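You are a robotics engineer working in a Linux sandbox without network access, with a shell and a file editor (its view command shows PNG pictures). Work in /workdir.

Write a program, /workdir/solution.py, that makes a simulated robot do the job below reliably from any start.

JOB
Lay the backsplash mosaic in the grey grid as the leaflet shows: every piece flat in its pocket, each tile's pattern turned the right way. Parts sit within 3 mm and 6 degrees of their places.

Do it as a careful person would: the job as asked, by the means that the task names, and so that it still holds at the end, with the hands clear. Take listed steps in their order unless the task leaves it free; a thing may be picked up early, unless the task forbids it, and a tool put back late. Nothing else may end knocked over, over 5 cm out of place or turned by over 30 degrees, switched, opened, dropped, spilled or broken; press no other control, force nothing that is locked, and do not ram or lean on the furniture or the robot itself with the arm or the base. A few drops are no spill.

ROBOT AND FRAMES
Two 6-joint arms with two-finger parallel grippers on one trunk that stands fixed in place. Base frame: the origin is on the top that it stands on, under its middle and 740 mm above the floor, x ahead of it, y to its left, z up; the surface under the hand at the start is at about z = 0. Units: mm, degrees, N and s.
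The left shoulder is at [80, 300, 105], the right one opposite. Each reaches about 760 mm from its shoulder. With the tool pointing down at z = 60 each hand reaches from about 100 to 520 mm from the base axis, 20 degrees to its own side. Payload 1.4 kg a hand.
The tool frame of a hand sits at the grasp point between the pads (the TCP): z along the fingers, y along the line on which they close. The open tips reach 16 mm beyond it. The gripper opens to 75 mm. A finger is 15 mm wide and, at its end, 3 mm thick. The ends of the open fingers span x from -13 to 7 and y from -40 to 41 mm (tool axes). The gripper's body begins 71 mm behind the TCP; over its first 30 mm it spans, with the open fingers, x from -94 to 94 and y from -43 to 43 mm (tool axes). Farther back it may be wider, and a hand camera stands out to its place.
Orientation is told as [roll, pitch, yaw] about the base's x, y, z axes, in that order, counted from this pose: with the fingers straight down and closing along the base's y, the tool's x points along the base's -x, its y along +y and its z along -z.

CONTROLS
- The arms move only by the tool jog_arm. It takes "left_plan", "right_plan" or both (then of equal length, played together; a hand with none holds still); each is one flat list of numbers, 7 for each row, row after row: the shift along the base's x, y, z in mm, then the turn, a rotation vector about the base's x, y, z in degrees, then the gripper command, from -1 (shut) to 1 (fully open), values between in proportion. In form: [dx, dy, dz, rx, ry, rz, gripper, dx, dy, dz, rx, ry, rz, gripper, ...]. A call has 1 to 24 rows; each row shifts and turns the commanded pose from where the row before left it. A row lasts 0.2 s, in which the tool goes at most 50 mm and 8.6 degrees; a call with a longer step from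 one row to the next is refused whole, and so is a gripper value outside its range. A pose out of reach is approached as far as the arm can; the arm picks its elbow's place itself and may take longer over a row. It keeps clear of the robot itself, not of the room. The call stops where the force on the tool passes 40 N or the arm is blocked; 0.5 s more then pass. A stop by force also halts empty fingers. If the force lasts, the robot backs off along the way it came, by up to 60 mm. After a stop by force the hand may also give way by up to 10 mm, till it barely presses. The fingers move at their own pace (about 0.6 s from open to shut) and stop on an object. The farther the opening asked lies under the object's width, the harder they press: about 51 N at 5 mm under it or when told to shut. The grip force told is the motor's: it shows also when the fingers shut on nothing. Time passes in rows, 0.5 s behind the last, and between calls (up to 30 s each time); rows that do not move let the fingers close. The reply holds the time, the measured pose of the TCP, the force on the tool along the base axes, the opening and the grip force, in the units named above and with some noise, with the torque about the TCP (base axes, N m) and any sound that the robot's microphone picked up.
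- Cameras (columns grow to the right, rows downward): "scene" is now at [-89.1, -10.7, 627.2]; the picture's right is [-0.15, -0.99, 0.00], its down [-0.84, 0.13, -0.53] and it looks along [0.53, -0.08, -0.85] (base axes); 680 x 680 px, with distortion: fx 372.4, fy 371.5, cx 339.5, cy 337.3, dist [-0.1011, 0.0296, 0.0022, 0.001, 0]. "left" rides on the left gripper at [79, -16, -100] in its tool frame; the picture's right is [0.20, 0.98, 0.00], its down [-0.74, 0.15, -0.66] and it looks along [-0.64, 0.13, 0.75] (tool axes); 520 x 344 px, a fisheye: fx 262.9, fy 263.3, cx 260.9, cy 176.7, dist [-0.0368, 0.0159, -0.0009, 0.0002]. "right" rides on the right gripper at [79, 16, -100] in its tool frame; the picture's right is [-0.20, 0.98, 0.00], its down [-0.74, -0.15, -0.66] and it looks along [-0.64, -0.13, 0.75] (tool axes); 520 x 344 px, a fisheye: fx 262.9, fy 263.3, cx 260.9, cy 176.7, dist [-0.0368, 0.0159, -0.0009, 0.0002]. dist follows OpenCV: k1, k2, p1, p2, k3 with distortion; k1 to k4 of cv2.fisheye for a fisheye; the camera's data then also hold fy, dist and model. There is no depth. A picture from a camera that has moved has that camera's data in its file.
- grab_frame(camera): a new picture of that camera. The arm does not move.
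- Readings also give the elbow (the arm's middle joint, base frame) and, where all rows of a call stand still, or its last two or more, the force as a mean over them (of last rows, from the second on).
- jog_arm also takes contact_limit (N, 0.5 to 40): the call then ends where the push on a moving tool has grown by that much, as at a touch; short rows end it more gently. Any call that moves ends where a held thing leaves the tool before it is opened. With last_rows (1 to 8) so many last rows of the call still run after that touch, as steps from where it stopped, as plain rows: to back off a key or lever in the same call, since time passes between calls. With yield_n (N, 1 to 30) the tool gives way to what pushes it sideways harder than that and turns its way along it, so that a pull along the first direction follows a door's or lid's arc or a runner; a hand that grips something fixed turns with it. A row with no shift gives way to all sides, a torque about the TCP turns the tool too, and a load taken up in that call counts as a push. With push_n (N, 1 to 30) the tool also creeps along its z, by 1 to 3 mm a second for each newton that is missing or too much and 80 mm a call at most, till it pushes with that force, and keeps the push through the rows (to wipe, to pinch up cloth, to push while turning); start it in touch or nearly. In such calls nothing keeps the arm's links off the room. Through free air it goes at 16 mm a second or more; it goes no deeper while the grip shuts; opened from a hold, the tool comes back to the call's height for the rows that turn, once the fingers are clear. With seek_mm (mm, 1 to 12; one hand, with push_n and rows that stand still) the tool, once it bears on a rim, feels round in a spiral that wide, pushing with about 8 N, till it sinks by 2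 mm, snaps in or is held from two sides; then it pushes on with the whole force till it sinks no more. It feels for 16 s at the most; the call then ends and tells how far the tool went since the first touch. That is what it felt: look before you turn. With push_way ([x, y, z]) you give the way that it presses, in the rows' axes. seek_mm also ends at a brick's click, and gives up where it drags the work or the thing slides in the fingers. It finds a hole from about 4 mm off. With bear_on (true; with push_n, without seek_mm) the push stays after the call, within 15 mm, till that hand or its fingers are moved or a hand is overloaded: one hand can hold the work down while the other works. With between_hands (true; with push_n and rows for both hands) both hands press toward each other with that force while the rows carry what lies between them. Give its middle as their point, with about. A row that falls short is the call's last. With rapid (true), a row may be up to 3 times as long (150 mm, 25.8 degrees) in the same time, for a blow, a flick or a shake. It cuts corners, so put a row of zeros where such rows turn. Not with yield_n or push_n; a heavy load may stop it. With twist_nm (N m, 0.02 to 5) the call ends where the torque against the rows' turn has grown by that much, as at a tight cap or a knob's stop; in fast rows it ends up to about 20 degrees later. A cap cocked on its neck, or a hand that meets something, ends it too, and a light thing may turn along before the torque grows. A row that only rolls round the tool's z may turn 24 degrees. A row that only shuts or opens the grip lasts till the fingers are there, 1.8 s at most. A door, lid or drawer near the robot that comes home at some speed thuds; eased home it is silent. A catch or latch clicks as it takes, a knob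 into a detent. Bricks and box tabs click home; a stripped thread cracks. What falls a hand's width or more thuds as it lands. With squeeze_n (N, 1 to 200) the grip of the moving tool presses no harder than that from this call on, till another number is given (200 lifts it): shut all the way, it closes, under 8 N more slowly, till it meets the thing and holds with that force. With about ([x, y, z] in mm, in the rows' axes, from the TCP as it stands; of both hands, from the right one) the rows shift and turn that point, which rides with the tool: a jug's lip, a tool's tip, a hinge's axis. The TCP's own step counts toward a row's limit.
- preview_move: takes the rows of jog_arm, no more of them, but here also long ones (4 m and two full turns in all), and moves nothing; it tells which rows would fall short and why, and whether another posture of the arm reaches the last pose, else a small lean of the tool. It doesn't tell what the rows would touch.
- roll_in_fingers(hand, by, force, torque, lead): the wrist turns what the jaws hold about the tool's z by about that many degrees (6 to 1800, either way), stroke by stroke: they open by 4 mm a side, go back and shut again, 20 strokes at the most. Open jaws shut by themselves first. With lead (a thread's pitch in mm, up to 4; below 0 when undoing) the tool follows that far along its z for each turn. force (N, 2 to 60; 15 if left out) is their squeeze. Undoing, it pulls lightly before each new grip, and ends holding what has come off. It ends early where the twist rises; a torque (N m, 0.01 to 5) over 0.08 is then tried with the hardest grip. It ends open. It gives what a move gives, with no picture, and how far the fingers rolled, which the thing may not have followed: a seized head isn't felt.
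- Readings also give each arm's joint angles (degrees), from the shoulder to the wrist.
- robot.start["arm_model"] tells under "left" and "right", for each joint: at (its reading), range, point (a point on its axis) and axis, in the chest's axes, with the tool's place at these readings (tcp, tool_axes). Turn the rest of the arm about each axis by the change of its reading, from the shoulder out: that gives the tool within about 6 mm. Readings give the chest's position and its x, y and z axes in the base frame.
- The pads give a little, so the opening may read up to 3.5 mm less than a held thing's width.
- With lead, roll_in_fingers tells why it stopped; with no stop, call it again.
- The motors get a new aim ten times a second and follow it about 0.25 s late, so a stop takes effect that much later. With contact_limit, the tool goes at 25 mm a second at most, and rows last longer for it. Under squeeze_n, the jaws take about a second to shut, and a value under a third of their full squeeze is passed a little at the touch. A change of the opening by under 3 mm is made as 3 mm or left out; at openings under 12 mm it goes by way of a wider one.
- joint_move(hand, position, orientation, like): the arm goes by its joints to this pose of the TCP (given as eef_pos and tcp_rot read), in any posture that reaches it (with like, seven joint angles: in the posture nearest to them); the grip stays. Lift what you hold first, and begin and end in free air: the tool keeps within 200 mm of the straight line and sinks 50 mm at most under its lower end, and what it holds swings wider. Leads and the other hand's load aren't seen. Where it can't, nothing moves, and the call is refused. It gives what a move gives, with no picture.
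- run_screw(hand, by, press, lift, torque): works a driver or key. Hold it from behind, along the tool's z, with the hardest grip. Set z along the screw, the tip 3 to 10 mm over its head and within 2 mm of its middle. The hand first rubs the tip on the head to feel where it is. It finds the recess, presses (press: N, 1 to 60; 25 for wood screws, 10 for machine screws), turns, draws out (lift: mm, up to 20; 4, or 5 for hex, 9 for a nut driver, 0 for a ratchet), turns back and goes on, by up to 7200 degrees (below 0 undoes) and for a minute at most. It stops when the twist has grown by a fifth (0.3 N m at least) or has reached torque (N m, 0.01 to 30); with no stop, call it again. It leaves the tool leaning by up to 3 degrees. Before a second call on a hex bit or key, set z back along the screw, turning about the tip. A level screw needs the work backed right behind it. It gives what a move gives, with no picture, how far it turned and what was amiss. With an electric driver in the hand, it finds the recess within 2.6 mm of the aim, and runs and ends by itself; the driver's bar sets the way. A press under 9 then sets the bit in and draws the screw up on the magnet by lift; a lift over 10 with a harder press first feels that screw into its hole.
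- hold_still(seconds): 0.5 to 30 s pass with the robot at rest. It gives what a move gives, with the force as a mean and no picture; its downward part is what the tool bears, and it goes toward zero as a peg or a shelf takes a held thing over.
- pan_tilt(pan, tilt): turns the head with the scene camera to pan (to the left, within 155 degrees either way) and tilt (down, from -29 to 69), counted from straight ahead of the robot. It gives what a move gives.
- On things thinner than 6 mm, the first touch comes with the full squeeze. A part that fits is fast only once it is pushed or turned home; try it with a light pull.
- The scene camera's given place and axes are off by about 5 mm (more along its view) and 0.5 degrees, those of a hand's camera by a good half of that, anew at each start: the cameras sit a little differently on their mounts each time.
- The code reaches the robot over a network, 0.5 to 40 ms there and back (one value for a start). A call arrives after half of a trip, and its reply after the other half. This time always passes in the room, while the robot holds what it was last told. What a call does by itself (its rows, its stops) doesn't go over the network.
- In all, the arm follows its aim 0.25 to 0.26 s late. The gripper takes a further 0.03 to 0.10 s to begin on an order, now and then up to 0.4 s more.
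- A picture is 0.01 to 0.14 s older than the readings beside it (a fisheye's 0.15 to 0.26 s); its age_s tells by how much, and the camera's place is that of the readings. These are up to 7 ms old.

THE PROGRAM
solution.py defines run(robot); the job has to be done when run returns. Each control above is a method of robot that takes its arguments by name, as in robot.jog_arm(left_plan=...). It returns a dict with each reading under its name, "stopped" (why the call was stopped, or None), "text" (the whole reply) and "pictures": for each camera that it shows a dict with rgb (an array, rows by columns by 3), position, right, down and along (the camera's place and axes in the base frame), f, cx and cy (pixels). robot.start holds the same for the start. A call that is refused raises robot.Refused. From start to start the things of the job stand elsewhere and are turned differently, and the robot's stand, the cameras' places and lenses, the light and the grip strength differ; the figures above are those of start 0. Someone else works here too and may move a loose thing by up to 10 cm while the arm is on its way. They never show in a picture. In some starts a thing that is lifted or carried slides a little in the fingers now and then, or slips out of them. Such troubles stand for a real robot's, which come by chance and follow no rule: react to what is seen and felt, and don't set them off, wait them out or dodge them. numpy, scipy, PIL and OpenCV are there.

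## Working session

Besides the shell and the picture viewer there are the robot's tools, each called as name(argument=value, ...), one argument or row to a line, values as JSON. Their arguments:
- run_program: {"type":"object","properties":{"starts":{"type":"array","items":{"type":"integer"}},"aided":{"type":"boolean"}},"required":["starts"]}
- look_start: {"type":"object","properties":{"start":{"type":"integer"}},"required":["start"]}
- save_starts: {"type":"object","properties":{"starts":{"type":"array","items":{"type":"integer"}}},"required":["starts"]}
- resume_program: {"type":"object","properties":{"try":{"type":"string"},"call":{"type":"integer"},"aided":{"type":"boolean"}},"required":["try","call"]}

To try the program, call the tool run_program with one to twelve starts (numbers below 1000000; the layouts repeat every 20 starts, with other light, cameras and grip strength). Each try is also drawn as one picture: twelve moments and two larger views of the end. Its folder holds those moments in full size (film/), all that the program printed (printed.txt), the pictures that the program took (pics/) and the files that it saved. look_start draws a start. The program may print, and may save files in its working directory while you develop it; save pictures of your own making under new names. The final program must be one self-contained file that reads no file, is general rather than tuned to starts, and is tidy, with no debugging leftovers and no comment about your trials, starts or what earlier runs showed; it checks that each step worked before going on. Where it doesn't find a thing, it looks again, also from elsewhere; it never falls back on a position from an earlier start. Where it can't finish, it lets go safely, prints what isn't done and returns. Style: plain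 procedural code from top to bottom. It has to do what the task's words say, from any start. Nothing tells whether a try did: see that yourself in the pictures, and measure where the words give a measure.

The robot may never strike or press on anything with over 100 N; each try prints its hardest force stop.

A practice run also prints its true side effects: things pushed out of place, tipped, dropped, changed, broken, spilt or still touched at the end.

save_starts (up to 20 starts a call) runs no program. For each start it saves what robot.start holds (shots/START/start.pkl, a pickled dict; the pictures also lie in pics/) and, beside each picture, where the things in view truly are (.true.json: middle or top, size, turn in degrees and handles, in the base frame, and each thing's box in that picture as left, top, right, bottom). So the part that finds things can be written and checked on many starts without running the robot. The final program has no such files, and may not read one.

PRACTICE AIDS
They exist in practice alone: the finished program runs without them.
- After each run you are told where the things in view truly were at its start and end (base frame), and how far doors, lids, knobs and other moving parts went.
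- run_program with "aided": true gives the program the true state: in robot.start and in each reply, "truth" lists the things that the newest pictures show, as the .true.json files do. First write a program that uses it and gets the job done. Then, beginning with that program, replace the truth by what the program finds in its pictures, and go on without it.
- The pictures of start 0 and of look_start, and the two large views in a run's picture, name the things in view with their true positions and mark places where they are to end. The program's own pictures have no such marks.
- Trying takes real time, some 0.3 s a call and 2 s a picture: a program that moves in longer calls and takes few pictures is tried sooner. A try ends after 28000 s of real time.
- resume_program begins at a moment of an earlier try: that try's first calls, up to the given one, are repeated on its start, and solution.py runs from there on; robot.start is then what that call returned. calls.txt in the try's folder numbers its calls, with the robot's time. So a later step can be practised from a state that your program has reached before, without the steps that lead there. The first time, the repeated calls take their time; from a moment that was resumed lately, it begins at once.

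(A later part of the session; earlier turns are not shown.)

```bash
cd /workdir && ls && wc -l src/*.py && cat src/a_base.py
```

```text
dev
pics
runs
shots
solution.py
src
src_v1
start0
  230 src/a_base.py
  257 src/b_vision.py
  332 src/c_arm.py
  487 src/d_job.py
 1306 total
"""Lay the backsplash mosaic of the leaflet in the grey grid.

The head camera finds the grid and the pieces. Each arm is then calibrated on the grid with its hand
camera, and every piece is picked, lowered into its pocket and checked under that camera.
Poses are 4 x 4 matrices in the base frame; units are mm and degrees.
"""
from functools import lru_cache

import cv2
import numpy as np
from scipy.fft import irfft2, next_fast_len, rfft2
from scipy.ndimage import gaussian_filter1d
from scipy.optimize import linear_sum_assignment
from scipy.spatial.transform import Rotation

# The things of the job. A piece's frame lies in the middle of its top face, the grid's on its floor.
TILES = ('blue', 'yellow', 'green', 'red')
STRIPS = ('long', 'short')
SIZE = {'long': (204, 16, 15), 'short': (152, 16, 15), 'corner': (16, 16, 19),
        **{kind: (48, 48, 10) for kind in TILES}}
BEVEL = {'long': 0.65, 'short': 0.65, 'corner': 0.4, **{kind: 0.3 for kind in TILES}}
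SYMMETRY = {'grid': 180, 'long': 180, 'short': 180, 'corner': 90, **{kind: 360 for kind in TILES}}
COLOUR = {'blue': (45, 80, 160), 'yellow': (215, 165, 45), 'green': (50, 135, 90), 'red': (175, 55, 50),
          'long': (220, 218, 205), 'short': (220, 218, 205), 'corner': (45, 45, 48),
          'grid': (115, 130, 145), 'leaflet': (185, 190, 198), 'white': (225, 225, 215), 'wood': (180, 158, 115)}
SIDE_LIGHT = (0.64, 0.59, 0.48)
BOARD, STAND, FLOOR, RIM = 12.0, 19.0, 16.0, 21.0
GRID_INSIDE, GRID_OUTSIDE, BOARD_OUTSIDE = (99.0, 125.1), (105.8, 131.9), (160, 435)
RIBS_X, RIBS_Y = (-78, -26, 26, 78), (-104, -52, 0, 52, 104)
LEAFLET, LEAFLET_TILT = (150, 211), 60

# The leaflet's steps: kind, place in the grid and turn of each piece.
STEPS = (
    (('blue', 52, 78, 180), ('yellow', 52, 26, 180), ('yellow', 52, -26, 90), ('blue', 52, -78, 90)),
    (('green', 0, 78, 0), ('red', 0, 26, 180), ('red', 0, -26, 0), ('green', 0, -78, 180)),
    (('blue', -52, 78, -90), ('yellow', -52, 26, -90), ('yellow', -52, -26, 0), ('blue', -52, -78, 0)),
    (('short', 0, 114, 0), ('short', 0, -114, 0), ('long', 88, 0, 90), ('long', -88, 0, 90)),
    (('corner', 88, 114, 0), ('corner', 88, -114, 0), ('corner', -88, 114, 0), ('corner', -88, -114, 0)),
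)

# The hand, in tool axes. A finger's points are x, distance outward from its pad, and z.
DOWN = np.diag([-1.0, 1.0, -1.0])
OPEN = 75.0
FINGER_EDGES = (((6.02, 2.92, 16), (6.54, 7.42, -11.71), 1), ((6.54, 7.42, -11.71), (6.64, 21.13, -45), 1),
                ((-6.89, 0, 16), (-47.9, 0, -40), -1), ((6.02, 0, 16), (-6.89, 0, 16), -1))
FINGER_PARTS = (((6, 0, 16), (6, 3, 16), (-7, 0, 16), (-7, 3, 16),
                 (7, 0, -12), (7, 7.5, -12), (-27, 0, -12), (-27, 6, -12)),
                ((7, 0, -12), (7, 7.5, -12), (-27, 0, -12), (-27, 6, -12), (7, 0, -48), (7, 26, -48),
                 (-52, 0, -48), (7, 0, -75), (7, 26, -75), (-52, 0, -75)))
HAND_CORNERS = [(x, side * y, z) for side in (-1, 1)
                for x, y, z in ((94, 43, -71), (-94, 43, -71), (105, 40, -115), (0, 60, -45), (-20, 72, -70))]
TIP = (-0.4, 0, 16)
JOINTS = [0, 1, 3, 4, 5, 6]
LAG = np.array([0.07, 0.22, 0.1, 0.33, 0.4, 0.55])  # by how much friction holds each joint back

# Heights: of the hand over a piece while it looks, and of a carried piece's underside.
HOVER, CARRY = 45, 47


# ---------------------------------------------------------------- geometry

def pose_of(place=(0, 0, 0), turn=(0, 0, 0)):
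    """The pose with this place and this rotation vector."""
    pose = np.eye(4)
    pose[:3, :3] = Rotation.from_rotvec(np.radians(turn)).as_matrix()
    pose[:3, 3] = place
    return pose


def pose_with_axes(place, axes):
    return pose_of(place, Rotation.from_matrix(np.transpose(axes)).as_rotvec(degrees=True))


def level_pose(place, yaw):
    return pose_of(place, (0, 0, yaw))


def inverse(pose):
    return np.linalg.inv(pose)


def apply(pose, points):
    return np.asarray(points, float) @ pose[:3, :3].T + pose[:3, 3]


def difference(a, b):
    """Shift and rotation vector that lead from pose b to pose a."""
    turn = Rotation.from_matrix(a[:3, :3] @ b[:3, :3].T).as_rotvec()
    return np.r_[a[:3, 3] - b[:3, 3], np.degrees(turn)]


def motion_about(pivot, change):
    """The motion that shifts the pivot by change[:3] and turns about it by change[3:]."""
    motion = pose_of(turn=change[3:])
    motion[:3, 3] = pivot + change[:3] - motion[:3, :3] @ pivot
    return motion


def raised(pose, height):
    return pose_of((0, 0, height)) @ pose


def yaw_of(pose):
    return np.degrees(np.arctan2(pose[1, 0], pose[0, 0]))


def tilt_of(pose):
    return np.degrees(np.arccos(np.clip(pose[2, 2], -1, 1)))


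def wrapped(angle, period=360):
    return (angle + period / 2) % period - period / 2


def unit(vectors):
    return vectors / (np.linalg.norm(vectors, axis=-1, keepdims=True) + 1e-12)


def spread(*sigmas):
    return np.diag(np.square(sigmas, dtype=float))


# ---------------------------------------------------------------- what the things look like

def is_white(kind, x, y):
    """Where a tile's pattern is white."""
    if kind == 'blue':
        return np.abs(np.hypot(x - 24, y - 24) - 26.15) < 9.75
    if kind == 'red':
        return np.abs(np.hypot(x, y - 24) - 13.7) < 7.1
    if kind == 'yellow':
        return x + y > 6.05
    if kind == 'green':
        return (np.abs(x) < 20.1) & (y < 20 - 1.25 * np.abs(x)) & (y > 4.05 - 1.205 * np.abs(x))
    return np.zeros(np.shape(x), bool)


@lru_cache(None)
def blocks(kind):
    """The boxes that a thing is made of, as lowest and highest corner."""
    if kind == 'leaflet':
        return [(-np.r_[LEAFLET, 0.5], np.r_[LEAFLET, 0])]
    if kind != 'grid':
        x, y, z = np.array(SIZE[kind]) * (0.5, 0.5, 1) - BEVEL[kind]
        return [(np.array([-x, -y, -z]), np.array([x, y, 0]))]
    (ix, iy), (ox, oy), rim = GRID_INSIDE, GRID_OUTSIDE, RIM - FLOOR
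    corners = [((-ox, -oy, BOARD - FLOOR), (ox, oy, 0))]
    for s in (-1, 1):
        corners += [((s * ix, -oy, 0), (s * ox, oy, rim)), ((-ix, s * iy, 0), (ix, s * oy, rim))]
    return [(np.minimum(a, b), np.maximum(a, b)) for a, b in corners]


def line(a, b, trust=1.0, margin=2.0, spacing=2.2, rib=False):
    """Samples along an edge: point, direction, how far it can be trusted, and whether it is a rib's dark flank."""
    a, b = np.array(a, float), np.array(b, float)
    length, way = np.linalg.norm(b - a), unit(b - a)
    along = np.linspace(margin, length - margin, max(3, int(length / spacing)))
    return np.c_[a + along[:, None] * way, np.tile(np.r_[way, trust, rib], (len(along), 1))]


def rectangle(x, y, z, trust=1.0, spacing=2.2):
    corners = [(x, y, z), (-x, y, z), (-x, -y, z), (x, -y, z)]
    return [line(corners[i - 1], corners[i], trust, spacing=spacing) for i in range(4)]


def arc(x, y, radius, first, last, count):
    a = np.radians(np.linspace(first, last, count))
    return np.c_[x + radius * np.cos(a), y + radius * np.sin(a), 0 * a, -np.sin(a), np.cos(a), 0 * a, 1 + 0 * a, 0 * a]


@lru_cache(None)
def outline(kind):
    """Samples of all the edges of a thing. Edges at its foot lie in shadow and are trusted less."""
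    if kind == 'grid':
        rim = RIM - FLOOR
        edges = rectangle(*GRID_OUTSIDE, rim, 1, 4) + rectangle(*GRID_INSIDE, rim, 0.9, 4)
        edges += rectangle(*GRID_OUTSIDE, BOARD - FLOOR, 0.1, 4)
        for s in (-1, 1):
            edges += [line((x + s, -104 * s, 1.65), (x + s, 104 * s, 1.65), 0.4, 5, 6, True) for x in RIBS_X]
            edges += [line((78 * s, y + s, 1.65), (-78 * s, y + s, 1.65), 0.4, 5, 6, True) for y in RIBS_Y]
        return np.vstack(edges)
    if kind == 'leaflet':
        return np.vstack(rectangle(*LEAFLET, 0, 1, 8))
    (_, _, foot), (x, y, _) = blocks(kind)[0]
    spacing = 1.5 if kind == 'corner' else 2.2
    edges = rectangle(x, y, 0, 1, spacing) + rectangle(x, y, foot, 0.15, spacing)
    edges += [line((i * x, j * y, foot), (i * x, j * y, 0), 0.4, 2, spacing) for i in (-1, 1) for j in (-1, 1)]
    if kind == 'blue':
        edges += [arc(24, 24, 16.4, 188, 262, 10), arc(24, 24, 35.9, 184, 266, 22)]
    if kind == 'red':
        edges += [arc(0, 24, 6.6, 195, 345, 10), arc(0, 24, 20.8, 186, 354, 28)]
    if kind == 'yellow':
        edges += [line((-17.95, 24, 0), (24, -17.95, 0), margin=4)]
    if kind == 'green':
        for side in (-20.1, 20.1):
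            edges += [line((0, 20, 0), (side, -5.1, 0)), line((0, 4.05, 0), (side, -20.2, 0), margin=3),
                      line((side, -5.1, 0), (side, -20.2, 0), margin=3)]
    return np.vstack(edges)


def trace(eye, rays, things):
    """For each ray from the eye: the index of the thing that it meets (or -1), the colour and the distance."""
    who, far = np.full(len(rays), -1), np.full(len(rays), 1e9)
    colour = np.tile(np.array(COLOUR['wood'], float), (len(rays), 1))
    for index, thing in enumerate(things):
        kind, back = thing['kind'], inverse(thing['pose'])
        origin, ways = apply(back, eye), rays @ back[:3, :3].T
        near = np.flatnonzero(origin @ origin - (ways @ origin) ** 2 < np.sum(np.square(blocks(kind)[0][0])) + 99)
        ways = np.where(np.abs(ways[near]) < 1e-9, 1e-9, ways[near])
        for low, high in blocks(kind) if len(near) else ():
            t1, t2 = (low - origin) / ways, (high - origin) / ways
            entries = np.minimum(t1, t2)
            t = entries.max(1)
            hit = (t < np.maximum(t1, t2).min(1)) & (t > 0) & (t < far[near])
            face, point = entries[hit].argmax(1), origin + ways[hit] * t[hit, None]
            shade = np.where(face[:, None] == 2, 1, 0.6 if kind == 'grid' else SIDE_LIGHT) * COLOUR[kind]
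            shade[(face == 2) & (point[:, 2] > -1) & is_white(kind, point[:, 0], point[:, 1])] = COLOUR['white']
            who[near[hit]], colour[near[hit]], far[near[hit]] = index, shade, t[hit]
    return who, colour, far


def heights_under(points, things):
    """Height of the highest of the things, or else of the board or the table, at each point."""
    eye = np.r_[points[:, :2].mean(0), 1e4]
    rays = unit(points - eye)
    far = trace(eye, rays, things)[2]
    on_board = (np.abs(apply(inverse(things[0]['pose']), points)[:, :2]) < BOARD_OUTSIDE).all(1)
    return np.maximum(eye[2] + far * rays[:, 2], BOARD * on_board)
```

```bash
cd /workdir && cat src/b_vision.py
```

```text
# ---------------------------------------------------------------- pictures

def view_of(picture):
    """A picture with the pose that its camera reports and a map of the pixels that can be used."""
    pose = pose_with_axes(picture['position'], [picture['right'], picture['down'], picture['along']])
    image = picture['rgb'].astype(np.float32)
    return dict(picture, pose=pose, image=image, clear=np.ones(image.shape[:2], np.uint8))


def project(view, points):
    """Pixels of points of the base frame. Points far outside the view land off the picture."""
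    x, y, z = np.moveaxis(apply(inverse(view['pose']), points), -1, 0)
    k, off_axis = view['dist'], np.hypot(x, y) + 1e-9
    if view['model'] == 'fisheye':
        angle = np.minimum(np.arctan2(off_axis, z), 1.5)
        scale = angle * np.polyval([k[3], k[2], k[1], k[0], 1], angle ** 2) / off_axis
        u, v = x * scale, y * scale
    else:
        z = np.maximum(z, off_axis / 2)
        x, y = x / z, y / z
        r2 = x * x + y * y
        scale = np.polyval([k[4], k[1], k[0], 1], r2)
        u = x * scale + 2 * k[2] * x * y + k[3] * (r2 + 2 * x * x)
        v = y * scale + 2 * k[3] * x * y + k[2] * (r2 + 2 * y * y)
    return np.stack([view['f'] * u + view['cx'], view['fy'] * v + view['cy']], -1)


def sample(image, pixels, method=cv2.INTER_LINEAR):
    return cv2.remap(image, pixels.astype(np.float32), None, method)


def disc(radius):
    return cv2.getStructuringElement(cv2.MORPH_ELLIPSE, (2 * radius + 1, 2 * radius + 1))


def finger_hulls(gap):
    """Points all over each convex part of the two fingers, in tool axes."""
    parts = [(np.array(part) + (0, gap / 2, 0)) * (1, side, 1) for part in FINGER_PARTS for side in (-1, 1)]
    return [((2 * part[:, None] + part) / 3).reshape(-1, 3) for part in parts]


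def mask_hand(view, mount, gap):
    """Strike the fingers, the gripper and the fisheye's dark corners from the usable pixels."""
    hidden = np.zeros_like(view['clear'])
    for points in finger_hulls(gap):
        pixels = project(dict(view, pose=mount), points).round().astype(np.int32)
        cv2.fillConvexPoly(hidden, cv2.convexHull(pixels), 1)
    rows, columns = np.indices(hidden.shape)
    hidden[(np.hypot(columns - view['cx'], rows - view['cy']) > view['f']) | (rows > view['cy'] + 105)] = 1
    hidden[:1], hidden[:, :1], hidden[:, -1:] = 1, 1, 1
    view['clear'] = 1 - cv2.dilate(hidden, disc(3))


def tones(colours):
    """Brightness and two hues on a log scale, where light and colour cast only add a constant."""
    mix = np.array([[0.2, 0.2, 0.2], [1, -1, 0], [0.35, 0.35, -0.7]])
    return (np.log(np.maximum(colours, 0) + 15) @ mix.T).astype(np.float32)


def strip_faults(view, kind, pose):
    """In how many ways this isn't such a strip: it is whiter than either side, and goes on as far as its kind does."""
    along = np.r_[8:70:12, SIZE['long'][0] / 2 - np.array([12, 9, 6])]
    rows = [[(side * x, y, 0) for x in along] for y in (0, -24, 24) for side in (-1, 1)]
    pixels = project(view, apply(pose, rows))
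    middle, left, right = tones(sample(view['image'], pixels))[..., 2].reshape(3, 2, -1)
    clear = sample(view['clear'], pixels, cv2.INTER_NEAREST).reshape(3, 2, -1) > 0
    goes_on = np.median(middle[:, -3:], 1) < np.median(middle[:, :-3]) + 0.08
    whiter = (np.minimum(left, right) > middle + 0.04)[clear.all(0)]
    return np.where(clear[0, :, -3:].all(1), goes_on != (kind == 'long'), 0.2).sum() + (whiter.sum() < 0.4 * len(whiter))


def search(view, kind, centre, radius):
    """Level poses near the centre at which the picture looks like a thing of this kind: (score, pose), best first."""
    size = 2 * np.array(GRID_OUTSIDE) if kind == 'grid' else SIZE[kind][:2]
    length, eye = np.hypot(*size), view['pose'][:3, 3]
    step = {'grid': 5, 'long': 3, 'short': 3, 'corner': 1.5}.get(kind, 2)
    margin, reach = 4 if kind != 'corner' else 5, int(radius / step)
    half = int((length / 2 + 15) / step) + margin

    def plane(n):
        return np.asarray(centre) + step * np.moveaxis(np.mgrid[-n:n + 1, -n:n + 1, 0:1], 0, -1)[:, :, 0]

    def spectrum(a):
        return rfft2(a.astype(np.float32), shape, axes=(0, 1))

    def sums(product):
        return irfft2(product, shape, axes=(0, 1))[:2 * reach + 1, :2 * reach + 1]

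    pixels = project(view, plane(half + reach))
    shape = (next_fast_len(len(pixels), True),) * 2
    blur = max(0.3, 0.4 * step * view['f'] / np.linalg.norm(eye - centre))
    image = tones(sample(cv2.GaussianBlur(view['image'], None, blur), pixels))
    clear = sample(view['clear'], pixels, cv2.INTER_NEAREST)
    f_clear, f_image = spectrum(clear), spectrum(clear[..., None] * image)
    f_square = spectrum(clear * (image ** 2).sum(2))
    rays = unit(plane(half) - eye).reshape(-1, 3)
    yaws = np.arange(0, SYMMETRY[kind], 15 if length < 100 else 3) - 90
    scores = []
    for yaw in yaws:
        who, colour, _ = trace(eye, rays, [dict(kind=kind, pose=level_pose(centre, yaw))])
        body = (who == 0).astype(np.uint8).reshape(2 * half + 1, -1)
        weight = body + cv2.dilate(body, disc(margin))
        model = tones(cv2.GaussianBlur(colour.reshape(*body.shape, 3), None, 0.6))
        f_weight, f_model = spectrum(weight).conj(), spectrum(weight[..., None] * model).conj()
        count = np.maximum(sums(f_clear * f_weight), 1)
        seen, expected = sums(f_image * f_weight[..., None]), sums(f_clear[..., None] * f_model)
        both = sums((f_image * f_model).sum(2)) - (seen * expected).sum(2) / count
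        in_image = sums(f_square * f_weight) - (seen ** 2).sum(2) / count
        in_model = sums(f_clear * spectrum(weight * (model ** 2).sum(2)).conj()) - (expected ** 2).sum(2) / count
        in_model = np.maximum(in_model, 0.1)
        scale = np.sqrt(np.maximum(in_image, 0.15 * in_model) * in_model)
        scores.append(both / scale * np.clip(count / weight.sum() / 0.3 - 1, 0, 1))
    best, turn = np.max(scores, 0).astype(np.float32), yaws[np.argmax(scores, 0)]
    peaks = np.argwhere((best >= cv2.dilate(best, disc(3))) & (best > 0.35))
    found = [(float(best[i, j]), level_pose(plane(reach)[i, j], turn[i, j])) for i, j in peaks]
    if kind in STRIPS:
        found = [(score - 0.25 * strip_faults(view, kind, pose), pose) for score, pose in found]
    return sorted(found, key=lambda match: -match[0])[:6]


def edge_pixels(view, points, ways, across):
    """Pixels of edge samples, and the edges' normals in the picture on the side of 'across'."""
    pixels = project(view, points)
    tangent = unit(project(view, points + 0.2 * ways) - pixels)
    normal = np.c_[-tangent[:, 1], tangent[:, 0]]
    return pixels, normal * np.sign(((project(view, points + 0.2 * across) - pixels) * normal).sum(1))[:, None]


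def visible_edges(view, things, chosen):
    """The edge samples of the chosen things that show in the picture and have no other edge next to them."""
    parts = []
    for index in chosen:
        samples, pose = outline(things[index]['kind']), things[index]['pose']
        parts.append(np.c_[apply(pose, samples[:, :3]), samples[:, 3:6] @ pose[:3, :3].T,
                           samples[:, 6] * (0.3 if index and len(chosen) > 1 else 1), samples[:, 7],
                           np.full(len(samples), index)])
    samples = np.vstack(parts)
    samples = samples[sample(view['clear'], project(view, samples[None, :, :3]), cv2.INTER_NEAREST)[0] > 0]
    if len(samples) == 0:
        return dict(points=samples)
    points, ways, trust, rib, owner = samples[:, :3], samples[:, 3:6], samples[:, 6], samples[:, 7] > 0, samples[:, 8]
    eye = view['pose'][:3, 3]
    rays, distance = unit(points - eye), np.linalg.norm(points - eye, axis=1)
    across = np.cross(rays, ways)
    beside = rays + np.array([-2.5, -0.15, 0.15, 2.5])[:, None, None] / view['f'] * unit(across)
    who, colour, far = (a.reshape(4, len(rays), *a.shape[1:]) for a in trace(eye, unit(beside).reshape(-1, 3), things))
    keep = (((who[1:3] == owner) & (np.abs(far[1:3] - distance) < 2.5)).any(0)
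            & (np.abs(colour[[0, 3]] - colour[[1, 2]]).sum(2) < 12).all(0)
            & (np.linalg.norm(colour[2] - colour[1], axis=1) > 40) & (np.linalg.norm(across, axis=1) > 0.25))
    keep = np.where(rib, (who == owner).all(0) & (across[:, 2] < 0.25 * rays[:, 2]), keep)
    pixels, normal = edge_pixels(view, points[keep], ways[keep], unit(across[keep]))
    return dict(points=points[keep], pixels=pixels, normal=normal, trust=trust[keep], rib=rib[keep],
                owner=owner[keep],  # DEBUG
                before=colour[1][keep], after=colour[2][keep], inner=(who[1] == who[2])[keep])


def measure_edges(view, edges, reach):
    """How far along its normal each edge lies from where it is expected, in pixels, and how strong it is."""
    def slope(profile):
        return (profile[:, 4:] + profile[:, 3:-1] - profile[:, 1:-3] - profile[:, :-4]) / 2

    steps, normal = np.arange(-reach - 2, reach + 2.1, 0.5), edges['normal']
    pixels = edges['pixels'][:, None] + steps[:, None] * normal[:, None]
    tangent = np.c_[-normal[:, 1], normal[:, 0]][:, None]
    profile = np.mean([sample(view['image'], pixels + t * tangent, cv2.INTER_CUBIC) for t in (-1.2, 0, 1.2)], 0)
    profile, steps, rows = np.maximum(profile, 0), steps[2:-2], np.arange(len(normal))
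    before, after = edges['before'], edges['after']
    change = unit(after) - unit(before)
    same_hue = np.linalg.norm(change, axis=1) < 0.16
    plain = same_hue | (np.maximum(before[:, 2], after[:, 2]) > 200)
    change[plain] = (after - before)[plain] * (0.6, 0.8, 1)
    # A dark line is a rising edge of the profile's slope.
    rib = edges['rib']
    profile[rib], change[rib] = np.maximum(128 + 5 * gaussian_filter1d(profile[rib], 2.5, axis=1, order=1), 0), 1
    score = (slope(profile) * unit(change)[:, None]).sum(2)
    # Which of a thing's own faces is the brighter depends on the light.
    crease = same_hue & edges['inner'] & ~rib
    score[crease] = np.maximum(score[crease], -0.7 * score[crease])
    middle = score[:, 2:-2]
    peaks = np.where((middle >= score[:, 1:-3]) & (middle > score[:, 3:-1]) & (middle > 3), middle, 0)
    at = np.argmax(peaks * np.exp(-0.5 * (steps[2:-2] / (reach + 0.5)) ** 2), axis=1)
    strength = peaks[rows, at]

    # Blur acts on the light itself, so the exact place is taken with the gamma undone.
    light = slope((profile / 255) ** 2.2)
    light = (light * unit(light[rows, at + 2])[:, None]).sum(2)
    at = at + 1 + np.argmax([light[rows, at + k] for k in (1, 2, 3)], axis=0)
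    a, b, c = light[rows, at - 1], light[rows, at], light[rows, at + 1]
    return steps[at] + np.clip(0.25 * (a - c) / np.minimum(a - 2 * b + c, -1e-9), -0.75, 0.75), strength


def align(view, edges_after, pivot, covariance, reaches, start=np.zeros(6)):
    """The motion about the pivot that brings a model's edges onto those of the picture.

    edges_after(motion) gives the model's edge samples; the covariance tells how far it may be expected to move.
    Gives the motion, its remaining covariance and the share of the edges that were found, or None.
    """
    x, prior = np.array(start, float), np.linalg.inv(covariance)
    for reach in reaches:
        edges = edges_after(motion_about(pivot, x))
        points = edges['points']
        if len(points) < 12:
            return None
        # From afar, only the clearest edges can be told from their neighbours.
        trust = edges['trust'] * (edges['trust'] == 1 if reach > 6 else 1)
        offset, strength = measure_edges(view, edges, reach)
        moved = project(view, points + 0.1 * np.eye(3)[:, None]) - edges['pixels']
        gradient = (moved * edges['normal']).sum(2).T / 0.1
        design = np.c_[gradient, np.radians(np.cross(points - pivot - x[:3], gradient))]
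        # Neighbouring samples share their errors, hence the large variance of a single one.
        certainty = trust / (0.8 ** 2 + (10 / (strength + 1e-3)) ** 2)
        change = np.zeros(6)
        for width in np.geomspace(reach, max(0.6, reach / 4), 5):
            weight = certainty / (1 + ((offset - design @ change) / width) ** 2) ** 2
            information = design.T @ (design * weight[:, None]) + prior
            change = np.linalg.solve(information, design.T @ (weight * offset) - prior @ x)
        x = x + change
    found = (np.abs(offset - design @ change) < 1) & (strength > 0)
    return dict(motion=motion_about(pivot, x), covariance=np.linalg.inv(information), count=int(found.sum()),
                edges=dict(edges, offset=offset, rest=offset - design @ change, strength=strength), x=x,  # DEBUG
                share=np.average(found, weights=edges['trust']))


def align_things(view, things, chosen, pivot, covariance, reaches, start=np.zeros(6)):
    """Align the chosen things as one rigid group, while the others only hide and back them."""
    def edges_after(motion):
        moved = [dict(t, pose=motion @ t['pose']) if i in chosen else t for i, t in enumerate(things)]
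        return visible_edges(view, moved, chosen)

    return align(view, edges_after, pivot, covariance, reaches, start)


def find_mount(view, nominal):
    """The camera's true pose on the hand, from the outline of the open fingers, or None."""
    view = dict(view, pose=nominal)
    parts = []
    for side in (-1, 1):
        for a, b, outward in FINGER_EDGES:
            a, b = (np.array([a, b]) + (0, OPEN / 2, 0)) * (1, side, 1)
            samples = line(a, b, 0.3 if a[2] - b[2] > 50 else 1)
            parts.append(np.c_[samples, np.tile((0, side * outward, 0), (len(samples), 1))])
        samples = line((6.02, side * OPEN / 2, 16), (6.02, side * (OPEN / 2 + 2.92), 16), margin=0.95)
        parts.append(np.c_[samples, np.tile((0, 0, 1), (len(samples), 1))])
    samples = np.vstack(parts)
    never = np.zeros(len(samples), bool)

    def edges_after(motion):
        points = apply(motion, samples[:, :3])
        pixels, normal = edge_pixels(view, points, samples[:, 3:6], samples[:, 8:])
        return dict(points=points, pixels=pixels, normal=normal, trust=samples[:, 6], rib=never, inner=never,
                    before=np.full(points.shape, 40.0), after=np.full(points.shape, 210.0))

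    fit = align(view, edges_after, nominal[:3, 3], spread(3, 3, 3, 0.2, 0.2, 0.2), (20, 14, 8, 5, 3, 2, 2))
    note('mount', view, fit)  # DEBUG
    return inverse(fit['motion']) @ nominal if fit and fit['share'] > 0.6 else None
```

```bash
cd /workdir && cat src/c_arm.py
```

```text
# ---------------------------------------------------------------- the arms

def make_arm(start, name):
    """An arm's state. Its errors are: 7 links by 6, sag and slack of 6 joints, and 6 that hold only locally."""
    model, chest = start['arm_model'][name], np.array(start['chest position'])
    home = pose_with_axes(chest + model['tcp'], model['tool_axes'])
    axes = unit(np.array(model['axis'])[JOINTS])
    sigmas = np.r_[8, 8, 8, 1.5, 1.5, 1.5, np.tile([2, 2, 2, 1.5, 1.5, 1.5], 6), [1] * 6, [0.06] * 6, [0] * 6]
    arm = dict(name=name, side=1 if name == 'left' else -1, home=home, axes=axes,
               points=np.vstack([chest + np.array(model['point'])[JOINTS], home[:3, 3]]),
               at=np.array(model['at'])[JOINTS], limits=np.array(model['range'])[JOINTS],
               senses=np.sign([axes[0, 2], -axes[5] @ home[:3, 2]]), covariance=spread(*sigmas),
               play=np.zeros(6), bias=np.zeros(6), opening=OPEN, held=None, mount=None, parked=False, ready=False)
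    arm['limits'][2, 0] += 12
    set_errors(arm, np.r_[np.zeros(48), [0.08] * 6, np.zeros(6)])
    take_readings(arm, start)
    arm['aim'] = arm['q_seen'] = arm['q']
    return arm


def set_errors(arm, errors):
    links = errors[:42].reshape(7, 6) + np.outer(np.arange(7) == 6, errors[54:])
    arm['errors'], arm['links'] = errors, [motion_about(p, e) for p, e in zip(arm['points'], links)]


def chain(arm, q, links=(np.eye(4),) * 7):
    """The tool's pose at these joint angles, and how it changes with the joints and with the links' errors."""
    turns = Rotation.from_rotvec(arm['axes'] * np.radians(q - arm['at'])[:, None]).as_matrix()
    joints = np.tile(np.eye(4), (6, 1, 1))
    joints[:, :3, :3] = turns
    joints[:, :3, 3] = arm['points'][:6] - np.einsum('kij,kj->ki', turns, arm['points'][:6])
    frames = [links[0]]
    for joint, link in zip(joints, links[1:]):
        frames.append(frames[-1] @ joint @ link)
    pose, frames = frames[-1] @ arm['home'], np.array(frames)
    axes = frames[:, :3, :3].transpose(0, 2, 1)
    levers = pose[:3, 3] - np.einsum('kij,kj->ki', frames[:, :3, :3], arm['points']) - frames[:, :3, 3]
    by_links = np.zeros((7, 6, 6))
    by_links[:, :3, :3] = by_links[:, 3:, 3:] = axes
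    by_links[:, 3:, :3] = np.radians(np.cross(axes, levers[:, None]))
    by_joints = np.einsum('kij,ki->jk', by_links[:6, 3:], arm['axes'])
    return pose, by_joints, by_links.reshape(42, 6).T


def true_chain(arm, q, play=np.zeros(6)):
    """Like chain, for the arm as calibrated; the last part is how the pose changes with all the errors."""
    load, errors = chain(arm, q)[1][2] / 5, arm['errors']
    pose, by_joints, by_links = chain(arm, q + errors[42:48] * load - errors[48:54] * play, arm['links'])
    return pose, by_joints, np.c_[by_links, by_joints * load, -by_joints * play, by_links[:, 36:]]


def tool_pose(arm):
    return true_chain(arm, arm['q'], arm['play'])[0]


def solve(arm, goal, q=None, model=true_chain):
    """The joint angles for a pose of the tool, or None."""
    if q is None:
        x, y = goal[:2, 3] - arm['points'][0, :2]
        bearing = np.degrees(np.arctan2(y, x))
        roll = wrapped(np.degrees(np.arctan2(-goal[0, 1], goal[1, 1])) - bearing)
        q = np.array([bearing * arm['senses'][0], 25, 80, 70, 90, roll * arm['senses'][1]])
    for _ in range(15):
        pose, by_joints, _ = model(arm, q)
        error = difference(goal, pose)
        if np.abs(error).max() < 0.01:
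            return q
        step = np.linalg.solve(by_joints.T @ by_joints + 1e-4 * np.eye(6), by_joints.T @ error)
        q = q + step * min(1, 25 / np.abs(step).max())
    return None


def take_readings(arm, reply):
    """Note where the arm stands. The pose is told more finely than the joint angles, so they are taken from it."""
    name = arm['name']
    pose = pose_of(reply[name + '_eef_pos'])
    pose[:3, :3] = Rotation.from_euler('xyz', reply[name + '_tcp_rot'], degrees=True).as_matrix() @ DOWN
    coarse = np.array(reply[name + '_joint angles'])[JOINTS]
    fine = solve(arm, pose, coarse, chain)
    arm['q'], arm['gap'] = coarse if fine is None else fine, reply[name + '_finger_gap']


def rows_through(arm, aims):
    """The rows of a jog that lead from the arm's present aim through these joint angles."""
    poses = [chain(arm, q)[0] for q in [arm['aim']] + list(aims)]
    grip = 2 * arm['opening'] / OPEN - 1
    return [[*map(float, difference(b, a)), float(grip)] for a, b in zip(poses, poses[1:])]


def jog(job, arm, aims, rest):
    """Command these joint angles and rest for some rows. False if the arm was stopped or fell short."""
    steps = [arm['aim']]
    for q, row in zip(aims, rows_through(arm, aims)):
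        count = int(max(np.linalg.norm(row[:3]) / 30, np.linalg.norm(row[3:6]) / 7)) + 1
        steps += list(np.linspace(steps[-1], q, count + 1)[1:])
    steps += [steps[-1]] * rest
    for first in range(1, len(steps), 24):
        part, before = steps[first:first + 24], arm['q']
        reply = job['robot'].jog_arm(**{arm['name'] + '_plan': sum(rows_through(arm, part), [])})
        take_readings(arm, reply)
        arrived = not reply['stopped'] and np.abs(part[-1] - arm['q']).max() < 5
        note_jog(arm, before, part, reply, arrived)  # DEBUG
        # The slack in each joint lies to the side that the joint last came from.
        for q in part if arrived else ():
            follower = np.clip(before, q - 1.5 * LAG, q + 1.5 * LAG)
            arm['play'], before = np.clip(arm['play'] + (follower - before) / 0.1, -1, 1), follower
        arm['play'] = np.clip(arm['play'] + (arm['q'] - before) / 0.3, -1, 1)
        arm['aim'], arm['parked'] = part[-1] if arrived else arm['q'], False
        if not arrived:
            break
    if arm['held']:
        arm['held']['pose'] = tool_pose(arm) @ inverse(arm['held']['grip'])
    return arrived


def corners_of(kind):
    """A piece's four lower corners, in its own frame."""
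    return np.array([(i / 2, j / 2, -1) for i in (-1, 1) for j in (-1, 1)]) * SIZE[kind]


def intrusion(job, tool, gap, held=None):
    """How far the hand reaches into the room that is kept free round the leaflet. Only fingers may pass beside it."""
    if len(job['things']) < 2:
        return -np.inf
    to_leaflet, slim = inverse(job['things'][1]['pose']) @ tool, np.vstack(finger_hulls(gap))
    bulky = np.vstack([HAND_CORNERS, apply(inverse(held['grip']), corners_of(held['kind'])) if held else HAND_CORNERS])
    _, y, z = apply(to_leaflet, slim).T
    return max(8 - apply(to_leaflet, bulky)[:, 2].min(), 4 + np.minimum(-z, LEAFLET[1] - np.abs(y)).max())


def strain(job, arm, tool, gap):
    """How awkward a pose of the tool is for the arm: infinite if it is out of reach or too near the leaflet."""
    if np.linalg.norm(tool[:2, 3] - arm['points'][0, :2]) > 620 or apply(tool, HAND_CORNERS)[:, 2].min() < 40:
        return np.inf
    crowding = max(0, intrusion(job, tool, gap))
    q = solve(arm, tool) if crowding < 12 else None
    if q is None:
        return np.inf
    room = np.minimum(q - arm['limits'][:, 0], arm['limits'][:, 1] - q)
    return np.sum((np.array([10, 10, 30, 6, 10, 10]) / room) ** 2) + 3 * crowding if room.min() > 3 else np.inf


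def route(job, arm, goal):
    """Joint angles, row by row, that swing the tool round the arm's foot to the goal; None if there are none."""
    here, end, foot = tool_pose(arm), solve(arm, goal), np.r_[arm['points'][0, :2], 0]
    if end is None:
        return None
    swing = (end - arm['q'])[[0, 5]] @ arm['senses']
    rest = difference(pose_of(turn=(0, 0, -swing)) @ goal, here)[3:]
    polar = [np.array([np.arctan2(y, x), np.hypot(x, y), z]) for x, y, z in (here[:3, 3] - foot, goal[:3, 3] - foot)]
    span = max(np.linalg.norm(goal[:3, 3] - here[:3, 3]) / 20, (here[2, 3] - goal[2, 3]) / 8,
               (abs(swing) + np.linalg.norm(rest)) / 5.5)
    count, path = int(np.ceil(span + 0.7)), [arm['q']]
    for share in np.arange(1, count) / count:
        share -= 0.07 * np.sin(2 * np.pi * share)
        angle, radius, height = polar[0] + share * (polar[1] - polar[0])
        pose = pose_of(turn=(0, 0, share * swing)) @ pose_of(turn=share * rest) @ here
        pose[:3, 3] = foot + (radius * np.cos(angle), radius * np.sin(angle), height)
        if np.linalg.norm(polar[1][:2] - polar[0][:2]) > 10 or abs(swing) > 10:
            dodge = 1.2 * intrusion(job, pose, arm['opening'], arm['held'])
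            pose[0, 3] -= np.clip(dodge, 0, 12 * min(len(path), count - len(path)))
        q = solve(arm, pose, path[-1])
        path.append(path[-1] + (end - path[-1]) / (count + 1 - len(path)) if q is None else q)
    return list(np.clip(path[1:] + [end], arm['limits'][:, 0] + 1, arm['limits'][:, 1] - 1))


def move(job, arm, goal, opening=None, rest=0):
    """Take the tool to a pose, to within a millimetre or two."""
    arm['opening'] = arm['opening'] if opening is None else opening
    path = route(job, arm, goal)
    if path is None:
        return False
    last_leg = path[-1] - ([arm['q']] * 3 + path)[-4]
    lead = arm['bias'] * 0.5 + np.clip(last_leg / 0.3, -1, 1) * LAG
    return jog(job, arm, [q + lead for q in path], rest)


def settle(job, arm, goal, within):
    """Come down onto a pose close by; False if something is in the way.

    The joints always come from the same side, so that friction always costs the same.
    """
    q = solve(arm, goal, arm['q'])
    if q is None:
        return False
    by_joints = chain(arm, q)[1]
    up = np.linalg.solve(by_joints, (0, 0, 4, 0, 0, 0))
    way = -np.sign(up)
    # The foot and the wrist come from opposite sides, so that the tool hardly strays sideways.
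    way[[0, 4, 5]] = 1, -np.sign(by_joints[:3, 0] @ by_joints[:3, 4]), 1
    back = -way * np.maximum(np.abs(up), 2.5 * LAG + 0.25)
    high = 0
    for attempt in range(10):
        aim = q + way * (LAG + arm['errors'][48:54]) + arm['bias']
        if not jog(job, arm, [aim + share * back for share in (1, 1, 0.6, 0.25, 0)], 2):
            return False
        arm['play'] = way
        error = difference(goal, tool_pose(arm))
        note_settle(arm, q, way, error)  # DEBUG
        high = high + 1 if error[2] < -2 else 0
        if high > 1 or error[2] < -3.5:
            jog(job, arm, [aim + back], 1)
            return False
        step = np.clip(np.linalg.solve(by_joints, error), -0.4, 0.4)
        arm['bias'] = np.clip(arm['bias'] + (0.4 + 0.3 / (1 + attempt)) * step, -1, 1)
        if np.abs(error / (1, 1, 1.8, 1.2, 1.2, 0.9)).max() < within * (1 + 0.08 * attempt):
            break
    return True


def set_fingers(job, arm, opening):
    arm['opening'] = opening
    return jog(job, arm, [arm['aim']], 2)


def pointing_down(place, yaw, lean=0):
    """A pose of the tool. With a positive lean the fingers point ahead, to the camera's side."""
    pose = level_pose(place, yaw) @ pose_of(turn=(0, lean, 0))
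    pose[:3, :3] = pose[:3, :3] @ DOWN
    return pose


def rise(job, arm, height):
    """Lift the tool straight up to at least this height."""
    here = tool_pose(arm)
    return here[2, 3] > height - 3 or move(job, arm, raised(here, height - here[2, 3]))


def park(job, arm):
    """Swing the arm out to its own side, clear of the work and of the head's view."""
    yaw = 110 * arm['side']
    place = apply(level_pose(arm['points'][0] * (1, 1, 0), yaw), (300, 0, 170))
    for height in (100, 140):
        if not arm['parked']:
            rise(job, arm, height)
            arm['parked'] = move(job, arm, pointing_down(place, yaw, -20), OPEN)


def make_room(job, arm):
    for other in job['arms']:
        if other is not arm:
            park(job, other)


def take_picture(job, camera):
    view = view_of(job['robot'].grab_frame(camera=camera)['pictures'][camera])
    job['shots'] = view['number'] = job.get('shots', 0) + 1  # DEBUG
    return view


def landmarks(job):
    """The indices of the grid and of the pieces that lie in it."""
    return [i for i, thing in enumerate(job['things']) if i == 0 or thing.get('pocket')]


def look(job, arm):
    """A picture of the hand's camera, after which the arm's calibration is renewed on what shows of the grid."""
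    view = take_picture(job, arm['name'])
    mask_hand(view, arm['mount'], arm['gap'])
    view['located'] = recalibrate(job, arm, view, 0.65) or recalibrate(job, arm, view, 0.7, 3)
    if arm['held']:
        arm['held']['pose'] = tool_pose(arm) @ inverse(arm['held']['grip'])
    return view


def recalibrate(job, arm, view, needed, doubt=0):
    """One step of a Kalman filter on the arm's errors. Sets the view's pose; False if the grid wasn't made out."""
    kept = np.r_[np.ones(54), [0.9 * np.exp(-np.abs(arm['q'] - arm['q_seen']).max() / 8)] * 6]
    set_errors(arm, arm['errors'] * kept)
    local = np.r_[np.zeros(54), [0.7] * 3, [0.15] * 3]
    arm['covariance'] = arm['covariance'] * np.outer(kept, kept) + spread(*local * np.sqrt(1 - kept ** 2))
    arm['q_seen'], covariance = arm['q'], arm['covariance'] + spread(*2 * doubt * local)
    pose, _, by_errors = true_chain(arm, arm['q'], arm['play'])
    view['pose'], expected = pose @ arm['mount'], by_errors @ covariance @ by_errors.T
    sigma = np.sqrt(np.diag(expected))
    reaches = [r for r in (40, 28, 18, 10) if r < 4 * sigma[:3].max() + 8 * sigma[3:].max()] + [6, 3, 2]
    best = None
    for x, y in ((0, 0), (1, 1), (1, -1), (-1, 1), (-1, -1)):
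        start = 1.3 * sigma * (x, y, 0, 0, 0, 0)
        fit = align_things(view, job['things'], landmarks(job), pose[:3, 3], expected, reaches, start)
        if fit and fit['count'] > 70 and (not best or fit['share'] > best['share']):
            best = fit
        if not fit or fit['share'] > 0.85 or len(reaches) == 3:
            break
    note('grid', view, best or fit, job, arm)  # DEBUG
    if not best or best['share'] < needed:
        return False
    gain = covariance @ by_errors.T @ np.linalg.inv(expected)
    arm['covariance'] = covariance - gain @ (expected - best['covariance']) @ gain.T
    for _ in range(3):
        set_errors(arm, arm['errors'] + gain @ difference(inverse(best['motion']) @ pose, tool_pose(arm)))
    view['pose'] = tool_pose(arm) @ arm['mount']
    return True


def calibrate(job, arm):
    """Look at the grid from several sides; find the camera's place on the hand and the arm's errors."""
    grid, side, shots = job['things'][0]['pose'], arm['side'], []
    stations = ((0, 20, 115, 0, -10), (-30, 70, 90, -45, -5), (20, 90, 95, -90, -15), (50, 40, 85, 10, -15),
                (-50, 0, 80, -20, 0), (-10, 60, 100, 40, -5), (0, 100, 110, -60, -20), (-40, 100, 100, 0, -10))
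    make_room(job, arm)
    for x, y, z, yaw, lean in stations:
        place = apply(grid, (x, side * y, 0)) * (1, 1, 0) + (0, 0, z)
        poses = [pointing_down(place + (0, side * out, 0), side * yaw, lean) for out in range(0, 151, 30)]
        poses = [pose for pose in poses if strain(job, arm, pose, OPEN) < 12]
        if poses and len(shots) < 6 and move(job, arm, poses[0], OPEN, 3):
            shots.append((take_picture(job, arm['name']), arm['q'], arm['play']))
    if len(shots) < 3:
        return False
    view, q, _ = shots[0]
    nominal = inverse(chain(arm, q)[0]) @ view['pose']
    steady = dict(view, image=np.median([shot[0]['image'] for shot in shots], axis=0))
    mounts = (find_mount(picture, nominal) for picture in [steady] + [shot[0] for shot in shots])
    arm['mount'] = next((mount for mount in mounts if mount is not None), nominal)
    # A view that was matched wrongly makes the others fail, so each is tried as the first.
    trials = []
    for first in range(len(shots)):
        trial, left = dict(arm), shots[first:] + shots[:first]
        for shot in left * 2:
            view, trial['q'], trial['play'] = shot
            mask_hand(view, arm['mount'], OPEN)
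            if any(shot is other for other in left) and recalibrate(job, trial, view, 0.8):
                left = [other for other in left if other is not shot]
        trials.append((len(left), first, trial))
        if not left:
            break
    unmatched, _, trial = min(trials)
    arm.update(trial, q=arm['q'], play=arm['play'])
    print('calibrated', arm['name'], [t[0] for t in trials], len(shots), difference(arm['mount'], nominal))  # DEBUG
    return len(shots) - unmatched >= 3
```

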